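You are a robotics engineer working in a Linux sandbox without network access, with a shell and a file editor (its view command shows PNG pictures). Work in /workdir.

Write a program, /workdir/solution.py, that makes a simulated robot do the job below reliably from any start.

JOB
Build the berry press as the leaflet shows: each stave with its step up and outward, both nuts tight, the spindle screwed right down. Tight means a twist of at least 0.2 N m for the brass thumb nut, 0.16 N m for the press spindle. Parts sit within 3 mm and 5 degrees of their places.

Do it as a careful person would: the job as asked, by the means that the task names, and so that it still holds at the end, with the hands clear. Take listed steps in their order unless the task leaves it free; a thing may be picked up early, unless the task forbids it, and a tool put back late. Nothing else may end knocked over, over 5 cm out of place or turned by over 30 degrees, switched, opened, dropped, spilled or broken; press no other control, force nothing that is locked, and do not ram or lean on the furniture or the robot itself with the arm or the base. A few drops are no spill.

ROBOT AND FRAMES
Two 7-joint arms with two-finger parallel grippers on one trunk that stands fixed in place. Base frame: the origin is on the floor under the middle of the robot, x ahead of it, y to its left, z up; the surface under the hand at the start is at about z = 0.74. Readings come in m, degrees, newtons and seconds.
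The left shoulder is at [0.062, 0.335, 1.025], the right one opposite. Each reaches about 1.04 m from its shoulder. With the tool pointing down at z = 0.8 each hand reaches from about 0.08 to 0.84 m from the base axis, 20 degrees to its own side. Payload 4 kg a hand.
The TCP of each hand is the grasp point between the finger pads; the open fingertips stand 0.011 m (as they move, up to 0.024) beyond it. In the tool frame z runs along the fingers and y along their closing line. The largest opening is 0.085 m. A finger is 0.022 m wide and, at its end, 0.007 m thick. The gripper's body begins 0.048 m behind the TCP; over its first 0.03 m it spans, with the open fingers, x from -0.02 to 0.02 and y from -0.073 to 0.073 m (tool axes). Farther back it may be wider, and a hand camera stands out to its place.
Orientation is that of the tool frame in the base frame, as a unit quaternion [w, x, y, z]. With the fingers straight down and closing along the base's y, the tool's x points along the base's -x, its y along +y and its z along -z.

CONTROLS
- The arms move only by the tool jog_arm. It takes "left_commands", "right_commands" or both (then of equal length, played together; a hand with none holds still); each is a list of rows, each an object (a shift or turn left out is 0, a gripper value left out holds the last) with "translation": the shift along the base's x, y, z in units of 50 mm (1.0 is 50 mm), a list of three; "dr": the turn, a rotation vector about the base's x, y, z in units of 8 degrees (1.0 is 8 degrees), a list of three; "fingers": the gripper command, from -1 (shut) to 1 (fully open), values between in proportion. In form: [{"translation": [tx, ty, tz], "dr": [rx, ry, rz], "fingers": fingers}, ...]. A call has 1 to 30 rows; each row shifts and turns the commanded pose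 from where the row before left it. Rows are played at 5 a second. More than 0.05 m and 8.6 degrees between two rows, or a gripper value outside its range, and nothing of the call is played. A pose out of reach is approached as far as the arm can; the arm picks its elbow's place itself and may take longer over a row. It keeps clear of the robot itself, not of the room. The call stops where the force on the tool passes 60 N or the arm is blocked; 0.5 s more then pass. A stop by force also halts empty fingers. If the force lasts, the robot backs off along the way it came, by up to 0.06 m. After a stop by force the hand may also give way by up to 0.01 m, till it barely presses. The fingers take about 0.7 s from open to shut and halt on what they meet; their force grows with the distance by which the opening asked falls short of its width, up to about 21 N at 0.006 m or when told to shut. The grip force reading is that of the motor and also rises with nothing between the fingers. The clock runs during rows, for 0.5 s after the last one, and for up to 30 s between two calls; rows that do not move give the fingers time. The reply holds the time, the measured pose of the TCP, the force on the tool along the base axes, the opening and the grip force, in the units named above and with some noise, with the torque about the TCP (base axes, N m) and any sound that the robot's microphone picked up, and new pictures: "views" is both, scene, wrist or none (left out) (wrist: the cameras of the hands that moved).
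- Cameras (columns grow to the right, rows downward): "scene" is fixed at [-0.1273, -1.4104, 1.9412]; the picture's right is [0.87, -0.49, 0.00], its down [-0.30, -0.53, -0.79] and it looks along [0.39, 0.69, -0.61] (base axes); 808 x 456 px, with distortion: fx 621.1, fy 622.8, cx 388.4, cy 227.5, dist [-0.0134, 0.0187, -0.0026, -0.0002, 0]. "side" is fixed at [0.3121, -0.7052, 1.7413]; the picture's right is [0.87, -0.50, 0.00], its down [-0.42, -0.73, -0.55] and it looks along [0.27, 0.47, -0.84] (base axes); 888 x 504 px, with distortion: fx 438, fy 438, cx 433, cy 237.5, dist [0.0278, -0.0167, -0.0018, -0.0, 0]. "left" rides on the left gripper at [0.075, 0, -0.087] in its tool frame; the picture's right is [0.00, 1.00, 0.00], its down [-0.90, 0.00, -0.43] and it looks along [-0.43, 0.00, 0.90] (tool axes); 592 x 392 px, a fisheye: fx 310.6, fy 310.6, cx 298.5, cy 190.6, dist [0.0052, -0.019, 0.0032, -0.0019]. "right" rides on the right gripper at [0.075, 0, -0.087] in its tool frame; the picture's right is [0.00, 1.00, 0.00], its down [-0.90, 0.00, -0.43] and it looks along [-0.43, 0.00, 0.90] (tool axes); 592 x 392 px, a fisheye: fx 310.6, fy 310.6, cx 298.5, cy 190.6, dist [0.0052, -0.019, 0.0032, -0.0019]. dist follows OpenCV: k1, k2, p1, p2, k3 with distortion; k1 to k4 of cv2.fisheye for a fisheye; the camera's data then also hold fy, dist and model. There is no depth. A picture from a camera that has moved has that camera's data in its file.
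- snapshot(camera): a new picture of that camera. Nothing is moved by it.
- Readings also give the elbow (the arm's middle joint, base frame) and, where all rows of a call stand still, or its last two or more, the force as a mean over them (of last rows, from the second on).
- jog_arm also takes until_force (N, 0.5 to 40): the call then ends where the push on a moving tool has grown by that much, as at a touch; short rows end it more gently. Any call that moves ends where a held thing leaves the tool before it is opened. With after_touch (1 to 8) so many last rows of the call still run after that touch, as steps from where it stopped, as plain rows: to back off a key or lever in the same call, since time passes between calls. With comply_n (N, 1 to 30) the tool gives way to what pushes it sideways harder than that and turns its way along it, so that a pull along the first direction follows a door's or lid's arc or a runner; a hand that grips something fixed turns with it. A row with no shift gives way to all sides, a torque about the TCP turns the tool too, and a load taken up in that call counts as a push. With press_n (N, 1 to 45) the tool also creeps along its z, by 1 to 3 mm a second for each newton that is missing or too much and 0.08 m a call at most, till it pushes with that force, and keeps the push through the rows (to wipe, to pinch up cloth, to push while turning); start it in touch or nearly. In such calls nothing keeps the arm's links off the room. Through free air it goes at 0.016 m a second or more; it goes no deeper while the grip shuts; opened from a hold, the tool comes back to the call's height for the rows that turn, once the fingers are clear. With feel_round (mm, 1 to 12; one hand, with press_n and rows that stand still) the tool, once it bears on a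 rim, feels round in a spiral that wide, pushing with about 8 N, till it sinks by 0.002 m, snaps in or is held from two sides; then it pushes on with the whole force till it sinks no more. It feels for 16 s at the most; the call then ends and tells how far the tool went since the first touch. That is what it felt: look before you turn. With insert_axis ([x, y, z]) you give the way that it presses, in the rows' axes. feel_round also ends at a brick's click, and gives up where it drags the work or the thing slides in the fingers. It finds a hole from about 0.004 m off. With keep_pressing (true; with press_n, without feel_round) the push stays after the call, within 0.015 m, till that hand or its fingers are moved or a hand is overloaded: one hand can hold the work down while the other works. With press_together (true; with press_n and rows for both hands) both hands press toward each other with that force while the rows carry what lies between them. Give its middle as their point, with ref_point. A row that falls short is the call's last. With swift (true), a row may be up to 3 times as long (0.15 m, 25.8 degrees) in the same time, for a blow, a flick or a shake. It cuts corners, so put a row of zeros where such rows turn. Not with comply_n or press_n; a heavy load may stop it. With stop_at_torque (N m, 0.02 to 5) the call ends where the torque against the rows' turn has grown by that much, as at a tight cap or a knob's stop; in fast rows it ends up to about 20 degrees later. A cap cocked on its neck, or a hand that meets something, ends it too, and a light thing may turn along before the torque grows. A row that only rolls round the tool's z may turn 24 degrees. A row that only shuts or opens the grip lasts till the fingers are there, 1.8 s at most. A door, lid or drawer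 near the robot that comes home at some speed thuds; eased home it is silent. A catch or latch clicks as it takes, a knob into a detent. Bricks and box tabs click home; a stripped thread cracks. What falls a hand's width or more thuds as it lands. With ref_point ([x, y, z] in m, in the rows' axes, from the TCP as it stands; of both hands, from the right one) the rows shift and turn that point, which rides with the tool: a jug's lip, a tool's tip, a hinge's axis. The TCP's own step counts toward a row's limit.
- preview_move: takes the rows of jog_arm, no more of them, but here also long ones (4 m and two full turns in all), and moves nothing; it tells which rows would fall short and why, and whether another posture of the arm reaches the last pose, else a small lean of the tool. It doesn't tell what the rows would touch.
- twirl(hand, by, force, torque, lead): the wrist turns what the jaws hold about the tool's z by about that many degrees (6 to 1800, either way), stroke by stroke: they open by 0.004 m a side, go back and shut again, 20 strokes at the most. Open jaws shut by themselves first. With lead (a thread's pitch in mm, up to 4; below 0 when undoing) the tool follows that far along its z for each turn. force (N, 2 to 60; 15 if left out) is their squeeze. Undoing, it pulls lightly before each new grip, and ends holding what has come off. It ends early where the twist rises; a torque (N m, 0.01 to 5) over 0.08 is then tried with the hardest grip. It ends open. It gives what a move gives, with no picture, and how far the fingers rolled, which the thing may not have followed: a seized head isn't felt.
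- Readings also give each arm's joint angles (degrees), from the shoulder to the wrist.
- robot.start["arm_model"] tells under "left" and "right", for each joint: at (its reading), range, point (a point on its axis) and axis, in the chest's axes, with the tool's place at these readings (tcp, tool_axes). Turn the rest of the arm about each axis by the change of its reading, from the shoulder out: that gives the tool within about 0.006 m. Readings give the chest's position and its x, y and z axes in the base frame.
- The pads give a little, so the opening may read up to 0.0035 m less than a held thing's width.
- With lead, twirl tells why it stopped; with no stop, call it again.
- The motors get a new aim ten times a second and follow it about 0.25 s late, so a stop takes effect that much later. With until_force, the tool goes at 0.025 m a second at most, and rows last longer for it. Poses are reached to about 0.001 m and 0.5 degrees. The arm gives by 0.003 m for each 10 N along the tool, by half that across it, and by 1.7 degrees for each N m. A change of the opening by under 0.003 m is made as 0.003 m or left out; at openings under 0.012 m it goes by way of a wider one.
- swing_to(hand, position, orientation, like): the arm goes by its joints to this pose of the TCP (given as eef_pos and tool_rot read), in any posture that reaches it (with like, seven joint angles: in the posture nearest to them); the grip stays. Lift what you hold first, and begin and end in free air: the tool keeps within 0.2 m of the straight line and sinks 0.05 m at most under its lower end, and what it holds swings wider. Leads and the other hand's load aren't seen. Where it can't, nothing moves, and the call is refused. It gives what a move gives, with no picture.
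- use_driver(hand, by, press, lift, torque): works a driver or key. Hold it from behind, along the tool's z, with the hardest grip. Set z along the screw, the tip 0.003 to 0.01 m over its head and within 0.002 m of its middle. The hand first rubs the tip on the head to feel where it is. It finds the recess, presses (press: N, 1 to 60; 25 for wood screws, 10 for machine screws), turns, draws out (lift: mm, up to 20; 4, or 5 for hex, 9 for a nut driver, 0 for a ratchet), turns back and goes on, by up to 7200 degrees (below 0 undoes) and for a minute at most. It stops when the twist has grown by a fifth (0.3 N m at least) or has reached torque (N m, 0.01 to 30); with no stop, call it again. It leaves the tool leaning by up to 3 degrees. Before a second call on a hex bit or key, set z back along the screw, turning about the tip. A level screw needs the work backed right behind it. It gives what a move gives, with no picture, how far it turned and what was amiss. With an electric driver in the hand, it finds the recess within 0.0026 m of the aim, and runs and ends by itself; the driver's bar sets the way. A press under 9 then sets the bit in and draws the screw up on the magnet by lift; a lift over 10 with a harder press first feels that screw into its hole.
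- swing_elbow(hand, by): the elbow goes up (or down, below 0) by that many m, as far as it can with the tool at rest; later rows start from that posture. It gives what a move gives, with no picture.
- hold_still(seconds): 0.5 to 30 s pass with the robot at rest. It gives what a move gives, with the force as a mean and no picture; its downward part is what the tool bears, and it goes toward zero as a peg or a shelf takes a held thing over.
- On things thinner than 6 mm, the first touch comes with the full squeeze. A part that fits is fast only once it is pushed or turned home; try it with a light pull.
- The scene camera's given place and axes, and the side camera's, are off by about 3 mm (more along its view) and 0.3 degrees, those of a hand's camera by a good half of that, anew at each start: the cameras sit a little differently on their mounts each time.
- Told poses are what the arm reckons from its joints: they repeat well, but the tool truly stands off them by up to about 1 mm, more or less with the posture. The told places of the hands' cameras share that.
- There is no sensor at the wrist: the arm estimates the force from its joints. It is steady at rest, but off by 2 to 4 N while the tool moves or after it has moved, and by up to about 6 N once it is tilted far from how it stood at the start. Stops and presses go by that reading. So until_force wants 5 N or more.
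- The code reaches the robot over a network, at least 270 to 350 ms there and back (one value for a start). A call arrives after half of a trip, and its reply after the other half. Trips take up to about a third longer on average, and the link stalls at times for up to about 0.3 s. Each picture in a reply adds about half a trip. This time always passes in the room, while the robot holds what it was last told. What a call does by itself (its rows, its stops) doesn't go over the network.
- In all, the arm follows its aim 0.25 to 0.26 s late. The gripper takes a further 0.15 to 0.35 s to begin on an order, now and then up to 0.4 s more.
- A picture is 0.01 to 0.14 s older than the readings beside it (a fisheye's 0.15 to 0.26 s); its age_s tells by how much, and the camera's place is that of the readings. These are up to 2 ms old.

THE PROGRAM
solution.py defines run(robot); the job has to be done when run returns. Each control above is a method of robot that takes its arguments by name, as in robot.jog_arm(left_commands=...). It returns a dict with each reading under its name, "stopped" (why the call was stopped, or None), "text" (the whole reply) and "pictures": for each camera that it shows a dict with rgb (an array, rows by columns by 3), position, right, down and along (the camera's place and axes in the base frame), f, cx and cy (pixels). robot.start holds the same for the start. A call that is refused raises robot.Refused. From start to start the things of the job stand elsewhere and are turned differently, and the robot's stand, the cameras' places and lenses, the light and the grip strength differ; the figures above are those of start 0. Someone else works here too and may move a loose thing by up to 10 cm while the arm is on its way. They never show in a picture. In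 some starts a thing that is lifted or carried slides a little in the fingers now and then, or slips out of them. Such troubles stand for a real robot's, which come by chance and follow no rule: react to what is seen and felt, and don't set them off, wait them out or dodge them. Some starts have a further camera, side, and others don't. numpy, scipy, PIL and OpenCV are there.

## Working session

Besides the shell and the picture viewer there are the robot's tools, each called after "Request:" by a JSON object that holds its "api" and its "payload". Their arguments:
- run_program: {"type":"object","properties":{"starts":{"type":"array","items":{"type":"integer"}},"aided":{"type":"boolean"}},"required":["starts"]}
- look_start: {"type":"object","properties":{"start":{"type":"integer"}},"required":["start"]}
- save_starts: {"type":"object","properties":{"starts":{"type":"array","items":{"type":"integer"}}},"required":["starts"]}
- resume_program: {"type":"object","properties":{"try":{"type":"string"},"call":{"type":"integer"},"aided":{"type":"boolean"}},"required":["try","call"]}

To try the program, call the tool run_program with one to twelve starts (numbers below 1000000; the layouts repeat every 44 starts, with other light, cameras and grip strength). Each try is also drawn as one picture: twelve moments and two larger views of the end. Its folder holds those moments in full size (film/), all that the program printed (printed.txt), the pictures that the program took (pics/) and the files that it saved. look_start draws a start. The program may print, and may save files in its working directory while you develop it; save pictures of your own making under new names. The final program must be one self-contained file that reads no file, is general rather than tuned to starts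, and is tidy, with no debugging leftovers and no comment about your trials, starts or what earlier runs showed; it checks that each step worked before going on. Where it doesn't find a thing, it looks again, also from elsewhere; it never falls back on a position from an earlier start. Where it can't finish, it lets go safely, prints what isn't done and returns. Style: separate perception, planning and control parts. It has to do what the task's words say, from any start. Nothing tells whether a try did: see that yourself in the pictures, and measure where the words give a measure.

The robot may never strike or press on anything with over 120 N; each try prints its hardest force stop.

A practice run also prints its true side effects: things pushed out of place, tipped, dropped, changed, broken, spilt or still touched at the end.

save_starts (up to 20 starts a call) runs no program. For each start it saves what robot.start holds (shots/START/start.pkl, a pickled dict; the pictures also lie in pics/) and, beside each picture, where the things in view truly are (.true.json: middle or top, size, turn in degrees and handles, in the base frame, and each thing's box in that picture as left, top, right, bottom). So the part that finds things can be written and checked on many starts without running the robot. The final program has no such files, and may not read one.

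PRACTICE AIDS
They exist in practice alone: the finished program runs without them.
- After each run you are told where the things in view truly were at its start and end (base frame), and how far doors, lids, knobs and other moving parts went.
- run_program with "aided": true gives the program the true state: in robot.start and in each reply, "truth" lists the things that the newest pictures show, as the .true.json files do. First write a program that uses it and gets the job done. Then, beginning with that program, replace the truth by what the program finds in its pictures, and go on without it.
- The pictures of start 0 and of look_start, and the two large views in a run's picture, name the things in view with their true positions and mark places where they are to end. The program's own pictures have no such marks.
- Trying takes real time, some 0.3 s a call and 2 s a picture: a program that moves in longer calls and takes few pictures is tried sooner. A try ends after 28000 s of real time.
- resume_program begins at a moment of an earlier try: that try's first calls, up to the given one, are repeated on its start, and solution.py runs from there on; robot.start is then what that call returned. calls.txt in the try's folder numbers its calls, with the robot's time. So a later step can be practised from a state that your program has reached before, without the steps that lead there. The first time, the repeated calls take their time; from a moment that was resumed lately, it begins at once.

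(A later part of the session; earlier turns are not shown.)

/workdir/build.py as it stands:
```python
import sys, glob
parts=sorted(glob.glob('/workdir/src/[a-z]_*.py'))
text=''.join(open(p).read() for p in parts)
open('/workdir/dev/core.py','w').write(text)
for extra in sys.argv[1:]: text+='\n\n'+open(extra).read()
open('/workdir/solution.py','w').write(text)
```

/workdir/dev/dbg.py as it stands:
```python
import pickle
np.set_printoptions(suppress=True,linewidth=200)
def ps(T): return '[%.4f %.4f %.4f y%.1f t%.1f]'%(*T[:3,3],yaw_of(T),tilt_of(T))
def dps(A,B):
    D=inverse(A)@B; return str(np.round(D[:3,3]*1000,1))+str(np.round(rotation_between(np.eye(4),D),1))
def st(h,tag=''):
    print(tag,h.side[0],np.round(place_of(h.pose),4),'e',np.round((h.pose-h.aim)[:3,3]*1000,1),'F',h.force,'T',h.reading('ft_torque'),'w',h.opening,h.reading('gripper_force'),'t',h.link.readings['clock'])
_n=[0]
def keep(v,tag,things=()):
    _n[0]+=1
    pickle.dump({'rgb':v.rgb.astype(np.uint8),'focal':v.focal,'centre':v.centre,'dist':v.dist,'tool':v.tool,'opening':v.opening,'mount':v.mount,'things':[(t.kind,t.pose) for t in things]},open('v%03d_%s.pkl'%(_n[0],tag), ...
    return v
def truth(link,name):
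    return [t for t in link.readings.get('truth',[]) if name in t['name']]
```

```bash
cd /workdir; wc -l src/*; cat mk.sh; ls runs | tail -15
```

```text
   271 src/a_geometry.py
   108 src/b_shapes.py
   288 src/c_vision.py
   309 src/d_scene.py
   417 src/e_planning.py
   184 src/f_control.py
   266 src/g_skills.py
   348 src/h_job.py
  2191 total
#!/bin/bash
# usage: mk.sh [RUN:START step] [LAST]
cd /workdir; : > /tmp/opt.py
if [ -n "$1" ] && [ "$1" != "-" ]; then d=$(printf %03d ${1%:*})_start${1#*:}; echo "RESUME=('$d','$2')" >> /tmp/opt.py; echo $d $(grep -h "saved $2 " runs/$d/log.txt | tail -1); fi
[ -n "$3" ] && echo "LAST=$3" >> /tmp/opt.py
python3 build.py dev/dbg.py dev/h/common.py dev/h/full.py /tmp/opt.py $EXTRA; python3 -m pyflakes dev/core.py 2>/dev/null
053_start1
054_start1
055_start1
056_start10
056_start11
056_start12
056_start15
056_start20
056_start22
056_start27
056_start30
056_start4
056_start6
056_start7
056_start8
```

```bash
cd /workdir; cat src/h_job.py
```

```text
# =====================================================================================
# The job
# =====================================================================================

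ATTEMPTS = 8
REAR_SLOTS, FRONT_SLOTS = (3, 4, 5, 6, 7), (8, 9, 0, 1, 2)
ON_BASE = frame((0, 0, BASE_TOP))
NUT_SEAT = BASE_TOP + POST_HEIGHT + BEAM_HEIGHT
SPINDLE_SEAT = BASE_TOP + PAN_PLATE + STAMP_HEIGHT
NUT_TORQUE, SPINDLE_TORQUE = 0.33, 0.22


class Job(Worker):
    """The leaflet's steps. Each can be taken again after a mishap."""

    def steps(self):
        return [("finding the parts", self.find_parts),
                ("placing the base", self.place_base),
                ("the pan", self.fit_pan),
                ("checking the cameras", self.check_cameras),
                *((f"the stave in slot {slot + 1}", functools.partial(self.fit_stave, slot)) for slot in REAR_SLOTS + FRONT_SLOTS),
                ("the hoop", self.fit_hoop),
                ("the stamp", self.fit_stamp),
                *((f"post {k + 1}", functools.partial(self.fit_post, rod)) for k, rod in enumerate(RODS)),
                ("the beam", self.fit_beam),
                *((f"{verb} nut {k + 1}", functools.partial(step, rod)) for k, rod in enumerate(RODS)
                  for verb, step in (("starting", self.start_nut), ("tightening", self.tighten_nut))),
                ("starting the spindle", self.start_spindle),
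                ("screwing the spindle down", self.screw_spindle)]

    def persist(self, step):
        """Takes a step; after a mishap it sorts things out and tries again."""
        for attempt in range(ATTEMPTS):
            try:
                if attempt:
                    self.clear_hands()
                    self.survey()
                return step()
            except Trouble as trouble:
                print(f"Trouble: {trouble}.")
        raise Trouble(f"it failed {ATTEMPTS} times")

    # ---- What the steps share

    def nearest(self, names):
        """Of these parts, the loose one that is nearest to a shoulder."""
        loose = [name for name in names if name in self.scene.things and name not in self.scene.fitted]
        if not loose:
            raise Trouble(f"no loose {kind_of(names[0])} has been found")
        return min(loose, key=lambda name: min(gap(self.scene[name].pose, frame(place)) for place in SHOULDER.values()))

    def obtain(self, name, reference, place, rise, turn=0.0):
        """Gets a part into the hand that can bring it to `place`, which is given in the frame of
        the thing `reference`. Gives that hand, and the place turned so that it suits the grip."""
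        places = turns_of(place, kind_of(name))
        for _ in range(3):
            points = self.scene.obstacles(name)
            goals = [self.scene[reference].pose @ place for place in places]

            def placing(side, grip):
                return choose_goal(side, grip, goals, rise, points, turn=turn)

            side, grip = choose_grip(self.scene[name], fitting_grips(kind_of(name)), points, lambda s, g: placing(s, g)[1])
            if side is not None:
                hand, index = self.use(side), placing(side, grip)[0]
                if kind_of(name) != "stave":
                    self.measure(reference, self.look_round(hand, self.sighting_point(reference, goals[index])))
                self.take(hand, name, grip)
                return hand, places[index]
            self.set_aside(name)
        raise Trouble(f"no hand can bring the {name} to its place")

    def sighting_point(self, reference, goal):
        height = {"base": ROD_TOP - 0.05, "pan": PAN_PLATE, "beam": BEAM_HEIGHT}[reference]
        return np.array([*goal[:2, 3], self.scene[reference].pose[2, 3] + height])

    def line_up(self, hand, reference, place, height):
        """Looks from this height over a place at the load and at what it goes on. Gives the load's goal."""
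        goal = self.scene[reference].pose @ place
        self.travel(hand, raised(hand.pose_for(goal), height))
        view = hand.look()
        self.measure_load(hand, [view])
        fit = locate(self.scene[reference], [view], [*self.scene.others(reference), hand.carried])
        if fit.count >= 30 and (fit.support < 0.25 or gap(fit.pose, self.scene[reference].pose) > 0.01):
            raise Trouble(f"the {reference} is not seen where it was")
        return goal

    def insert(self, name, reference, place, entry, slack=0.003):
        """Fits a part that has to find its way in at the height `entry` over its place. Gives the hand."""
        hand, place = self.obtain(name, reference, place, entry + 0.016)
        goal = self.seat(hand, lambda: self.line_up(hand, reference, place, entry + 0.016), entry, max(entry - 0.008, entry / 2))
        self.bottom_out(hand, goal, slack)
        self.leave(hand, goal)
        return hand

    def leave(self, hand, goal):
        """Lets go of a part in its place and checks that it stays there."""
        name = hand.load_name
        self.let_go(hand, goal, HOVER)
        if presence(self.scene[name], [hand.look()], self.scene.others(name)) < 0.25:
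            raise Trouble(f"the {name} did not stay in its place")
        self.scene.fitted.add(name)

    def drop_in(self, hand, goal, spots):
        """Lets a part slide down the last of the way by itself. Looks from two sides whether it has,
        and rubs on the highest of these spots on it if it has not."""
        name, height = hand.load_name, hand.carried.pose[2, 3] - goal[2, 3]
        self.let_go(hand, goal, HOVER)
        for _ in range(4):
            views = self.look_round(hand, apply(goal, spots).mean(axis=0))
            fit = locate_hanging(self.scene[name], views, self.scene.others(name), height)
            if not fit.good(0.35):
                raise Trouble(f"the {name} did not stay in its place")
            tops = apply(fit.pose, spots)
            over = tops[:, 2] - apply(goal, spots)[:, 2]
            if over.mean() < 0.005:
                self.scene.fitted.add(name)
                return
            self.rub_on(hand, tops[over.argmax()])
        self.scene[name].pose = fit.pose
        raise Trouble(f"the {name} does not go all the way down")

    # ---- The steps

    def find_parts(self):
        if not self.surveys:
            for hand in self.hands.values():
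                self.swing_clear(hand)
            self.survey()
        missing = [name for name in ("base", *LOOSE) if name not in self.scene.things and name != "block"]
        if missing and self.surveys < 3:
            raise Trouble(f"not seen: {', '.join(missing)}")
        near, far = sorted(SHOULDER, key=lambda side: gap(frame(SHOULDER[side]), self.scene["pan"].pose))
        self.calibrate(self.use(near))
        with contextlib.suppress(Trouble):
            self.calibrate(self.use(far))

    def place_base(self):
        """Brings the base to where both hands can reach all of the press."""
        base = self.scene["base"]
        self.measure("base", self.look_round(self.use("left"), apply(base.pose, (0, 0, 0.1)), 0.3))
        site, names = choose_site(self.scene)
        if site is not base.pose:
            kept_clear = np.vstack([base.at(blend(base.pose, site, share)).surface() for share in (0.5, 1)])
            for name in names:
                self.set_aside(name, kept_clear)
            self.carry_base(site)

    def fit_pan(self):
        """The pins leave the pan some play; it is set down again if it is far off their middle."""
        for allowed in (0.0012, 0.0016, 0.003):
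            self.scene.fitted.discard("pan")
            hand = self.insert("pan", "base", ON_BASE, PIN_HEIGHT)
            views = self.look_round(hand, apply(self.scene["pan"].pose, (0, 0, PAN_PLATE)), 0.3)
            self.measure("base", views)
            self.measure("pan", views)
            miss = inverse(self.scene["base"].pose @ ON_BASE) @ self.scene["pan"].pose
            if max(gap(miss, np.eye(4)), SLOT_RADIUS * abs(math.radians(yaw_of(miss)))) < allowed:
                return
        raise Trouble("the pan is off the middle of the base")

    def check_cameras(self):
        for side in SHOULDER:
            self.calibrate(self.use(side))

    def fit_stave(self, slot):
        hand, place = self.obtain(self.nearest(STAVES), "pan", PAN_SLOTS[slot], 0.1)
        pan = self.scene["pan"]

        def line_up():
            goal = pan.pose @ place
            lookout = raised(hand.pose_for(goal), STAVE_LENGTH + 0.012)
            self.travel(hand, shifted(lookout, (place_of(pan.pose) - place_of(goal) + 0.02 * lookout[:3, 0]) * (1, 1, 0)))
            view = hand.look()
            self.measure_load(hand, [view])
            self.measure("pan", [view])
            goal = pan.pose @ place
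            hand.move(raised(hand.pose_for(goal), STAVE_LENGTH + 0.008), raised(hand.pose_for(goal), 0.03), pace=STEADY)
            return goal

        goal = self.seat(hand, line_up, PAN_PLATE - SLOT_FLOOR, 0.012)
        self.bottom_out(hand, goal)
        self.leave(hand, goal)

    def fit_hoop(self):
        """The inner finger stops on the staves' tops; from there the hoop slides down onto their steps."""
        lift = 0.014
        hand, place = self.obtain("hoop", "pan", frame((0, 0, SLOT_FLOOR + STAVE_STEP + lift)), 0.03)
        goal = self.seat(hand, lambda: self.line_up(hand, "pan", place, 0.03), STAVE_LENGTH - STAVE_STEP - lift, 0.002)
        self.drop_in(hand, raised(goal, -lift), ring(HOOP_RADIUS + 0.005, HOOP_HEIGHT, 10))

    def fit_stamp(self):
        self.insert("stamp", "pan", frame((0, 0, PAN_PLATE)), SLOT_FLOOR + STAVE_LENGTH - PAN_PLATE, 0.005)

    def fit_post(self, rod):
        self.insert(self.nearest(POSTS), "base", ON_BASE @ rod, ROD_TOP - BASE_TOP, 0.012)

    def fit_beam(self):
        """The beam tips in the fingers where a rod misses its hole; that end is then tried round about."""
        entry = ROD_TOP - BASE_TOP - POST_HEIGHT
        hand, place = self.obtain("beam", "base", ON_BASE @ frame((0, 0, POST_HEIGHT), 90), entry + 0.016)
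        goal = self.line_up(hand, "base", place, entry + 0.016)
        tries = np.zeros(2, int)
        while tries.max() < len(SEARCH):
            ends = apply(goal, BEAM_HOLES) + 0.0012 * SEARCH[tries]
            hover = raised(hand.pose_for(frame(ends.mean(axis=0), bearing(ends[1] - ends[0]))), entry + 0.003)
            hand.move(raised(hover, 0.003), hover, pace=0.01)
            hand.settle(hover, place_of(hand.load.pose), 0.0006, ROD_Y)
            self.measure_load(hand, [hand.look()])
            before = hand.load.pose
            stopped = hand.touch(-0.009 * UP)
            self.measure_load(hand, [hand.look()])
            risen = apply(hand.carried.pose, BEAM_HOLES)[:, 2] - apply(hand.pose @ before, BEAM_HOLES)[:, 2]
            caught = risen - risen[::-1] > 0.0045
            if not (stopped or caught.any()):
                hand.touch(-0.007 * UP)
                return self.drop_in(hand, goal, 0.7 * BEAM_HOLES + BEAM_HEIGHT * UP)
            tries += caught if caught.any() else 1
            hand.move(raised(hand.aim, 0.016), pace=SLOW)
        raise Trouble("the beam does not go onto the rods")

    def measure_on_thread(self, hand, name):
        """Corrects the height and turn of a nut or the spindle. Gives its height over the table."""
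        thing = self.scene[name]
        fit = locate_on_axis(thing, [hand.look()])
        if not fit.good(0.3):
            raise Trouble(f"the {name} is not seen on its thread")
        thing.pose = frame((*thing.pose[:2, 3], fit.pose[2, 3]), yaw_of(fit.pose))
        return thing.pose[2, 3] - TABLE_Z

    def start_nut(self, rod):
        """Slips a nut over a rod's end, down to where its thread begins."""
        entry = ROD_TOP - THREAD_TOP
        name = self.nearest(NUTS)
        hand, place = self.obtain(name, "base", rod @ frame((0, 0, THREAD_TOP)), entry + 0.03)
        goal = self.seat(hand, lambda: self.line_up(hand, "base", place, entry + 0.025), entry, entry / 2, 0.0007)
        self.bottom_out(hand, goal)
        self.let_go(hand, goal, 0)
        self.measure_on_thread(hand, name)
        self.scene.fitted.add(name)

    def tighten_nut(self, rod):
        axis = self.scene["base"].pose @ rod
        name = min((nut for nut in NUTS if nut in self.scene.fitted), key=lambda nut: gap(self.scene[nut].pose, axis))
        nut = self.scene[name]
        hand = self.use(min(SHOULDER, key=lambda side: gap(self.hands[side].aim, axis) + 0.1 * gap(frame(SHOULDER[side]), axis)))
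        grip = Grip((0, 0, 0.003), 0, azimuth(hand.side, place_of(axis)), 0, 0.026, 0.012)
        hand.set_opening(grip.opening)
        self.travel(hand, raised(frame(place_of(nut.pose)) @ grip.pose, 0.03))
        for _ in range(16):
            height = self.measure_on_thread(hand, name)
            pose = frame(place_of(nut.pose)) @ grip.pose
            hand.move(pose, pace=0.01)
            hand.settle(pose)
            tight = hand.twirl(360 * max(1.0, min(2.5, (height - NUT_SEAT) / NUT_PITCH)), NUT_PITCH, NUT_TORQUE)
            if tight and self.measure_on_thread(hand, name) < NUT_SEAT + 0.004:
                hand.move(raised(hand.aim, HOVER), pace=STEADY)
                return
        raise Trouble(f"the {name} does not get tight")

    def start_spindle(self):
        """Sets the spindle into the bush and turns it till a light pull shows that the thread has caught."""
        turn = -24
        hand, place = self.obtain("spindle", "beam", frame((0, 0, BEAM_HEIGHT)), 0.03, turn)
        goal = self.line_up(hand, "beam", place, 0.03)
        helper = self.partner(hand)
        helper.set_opening(MAX_OPENING)
        side_view = choose_side_view(helper.side, place_of(goal) + 0.02 * UP, yaw_of(goal), helper.body,
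                                     self.surroundings(helper), [gripper(hand.pose_for(goal), hand.opening)])
        if side_view is not None:
            self.travel(helper, side_view)

        def looks():
            return [hand.look(), *([helper.look()] if side_view is not None else [])]

        for offset in SEARCH[:10]:
            hand.move(raised(hand.pose_for(goal), 0.008), pace=0.01)
            self.measure_load(hand, looks())
            hover = raised(hand.pose_for(shifted(goal, 0.0013 * offset)), 0.003)
            hand.move(hover, pace=SLOW)
            hand.settle(hover, place_of(hand.load.pose), 0.0003)
            hand.touch(-0.012 * UP)
            axis = frame(place_of(hand.carried.pose))
            hand.follow([axis @ frame(yaw=turn * share) @ inverse(axis) @ hand.aim for share in (0.25, 0.5, 0.75, 1)])
            low = hand.pose
            hand.go(raised(hand.aim, 0.007), pace=CREEP)
            hand.rest()
            if hand.pose[2, 3] - low[2, 3] > 0.003:
                self.measure_load(hand, looks())
            if hand.carried.pose[2, 3] < goal[2, 3] + 0.001:
                hand.go(raised(hand.aim, -0.007), pace=SLOW, until_force=15)
                self.let_go(hand, frame(place_of(goal) - 0.0015 * UP, yaw_of(hand.carried.pose)), HOVER)
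                self.scene.fitted.add("spindle")
                return
        raise Trouble("the spindle's thread does not catch")

    def screw_spindle(self):
        """Turns the spindle by the ends of its bar, half a turn at a time and gently for the last of the way."""
        spindle = self.scene["spindle"]
        hand = self.use(min(SHOULDER, key=lambda side: gap(frame(SHOULDER[side]), spindle.pose)))
        grip = Grip((0, 0, BAR_Z), 0.009, 0, 0, BAR_LENGTH, 0.015)
        middle = azimuth(hand.side, place_of(spindle.pose))

        def wound_back():
            return frame(place_of(spindle.pose), middle + 20 + wrap(yaw_of(spindle.pose) - middle - 20, 180)) @ grip.pose

        hand.set_opening(grip.opening)
        self.travel(hand, raised(wound_back(), 0.035))
        for _ in range(30):
            way = self.measure_on_thread(hand, "spindle") - SPINDLE_SEAT
            hand.move(wound_back(), pace=0.01)
            hand.settle(wound_back(), tolerance=0.0006)
            hand.set_opening(0)
            if not hand.spans(BAR_LENGTH):
                hand.set_opening(grip.opening)
                raise Trouble("the fingers did not get hold of the spindle's bar")
            start, stroke = hand.pose, wrap(yaw_of(hand.aim) - middle) + 90
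            brisk = np.clip(360 * (way - 0.002) / SPINDLE_PITCH, 0, stroke)
            stopped = (hand.roll(brisk, 20, SPINDLE_PITCH, stop_at_torque=0.45)
                       or hand.roll(stroke - brisk, 2, SPINDLE_PITCH, stop_at_torque=SPINDLE_TORQUE))
            twist = 0.0
            if stopped:
                hand.roll(4, 1)
                twist = hand.twist()
            rolled = (yaw_of(start) - yaw_of(hand.pose) + 20) % 360 - 20
            spindle.pose = spindle.pose @ frame((0, 0, -SPINDLE_PITCH * rolled / 360), -rolled)
            hand.set_opening(grip.opening)
            if stopped and twist - hand.twist() > 0.25 and self.measure_on_thread(hand, "spindle") < SPINDLE_SEAT + 0.002:
                hand.move(raised(hand.aim, 0.04), pace=STEADY)
                return
        raise Trouble("the spindle does not get tight")


def run(robot):
    job = Job(robot)
    steps_left = job.steps()
    try:
        while steps_left:
            job.persist(steps_left[0][1])
            steps_left.pop(0)
        print("The press is built.")
    except Trouble as trouble:
        print(f"Giving up, as {trouble}. Not done: {', '.join(title for title, _ in steps_left)}.")
    for _ in range(3):
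        with contextlib.suppress(Trouble):
            return job.clear_hands()
```

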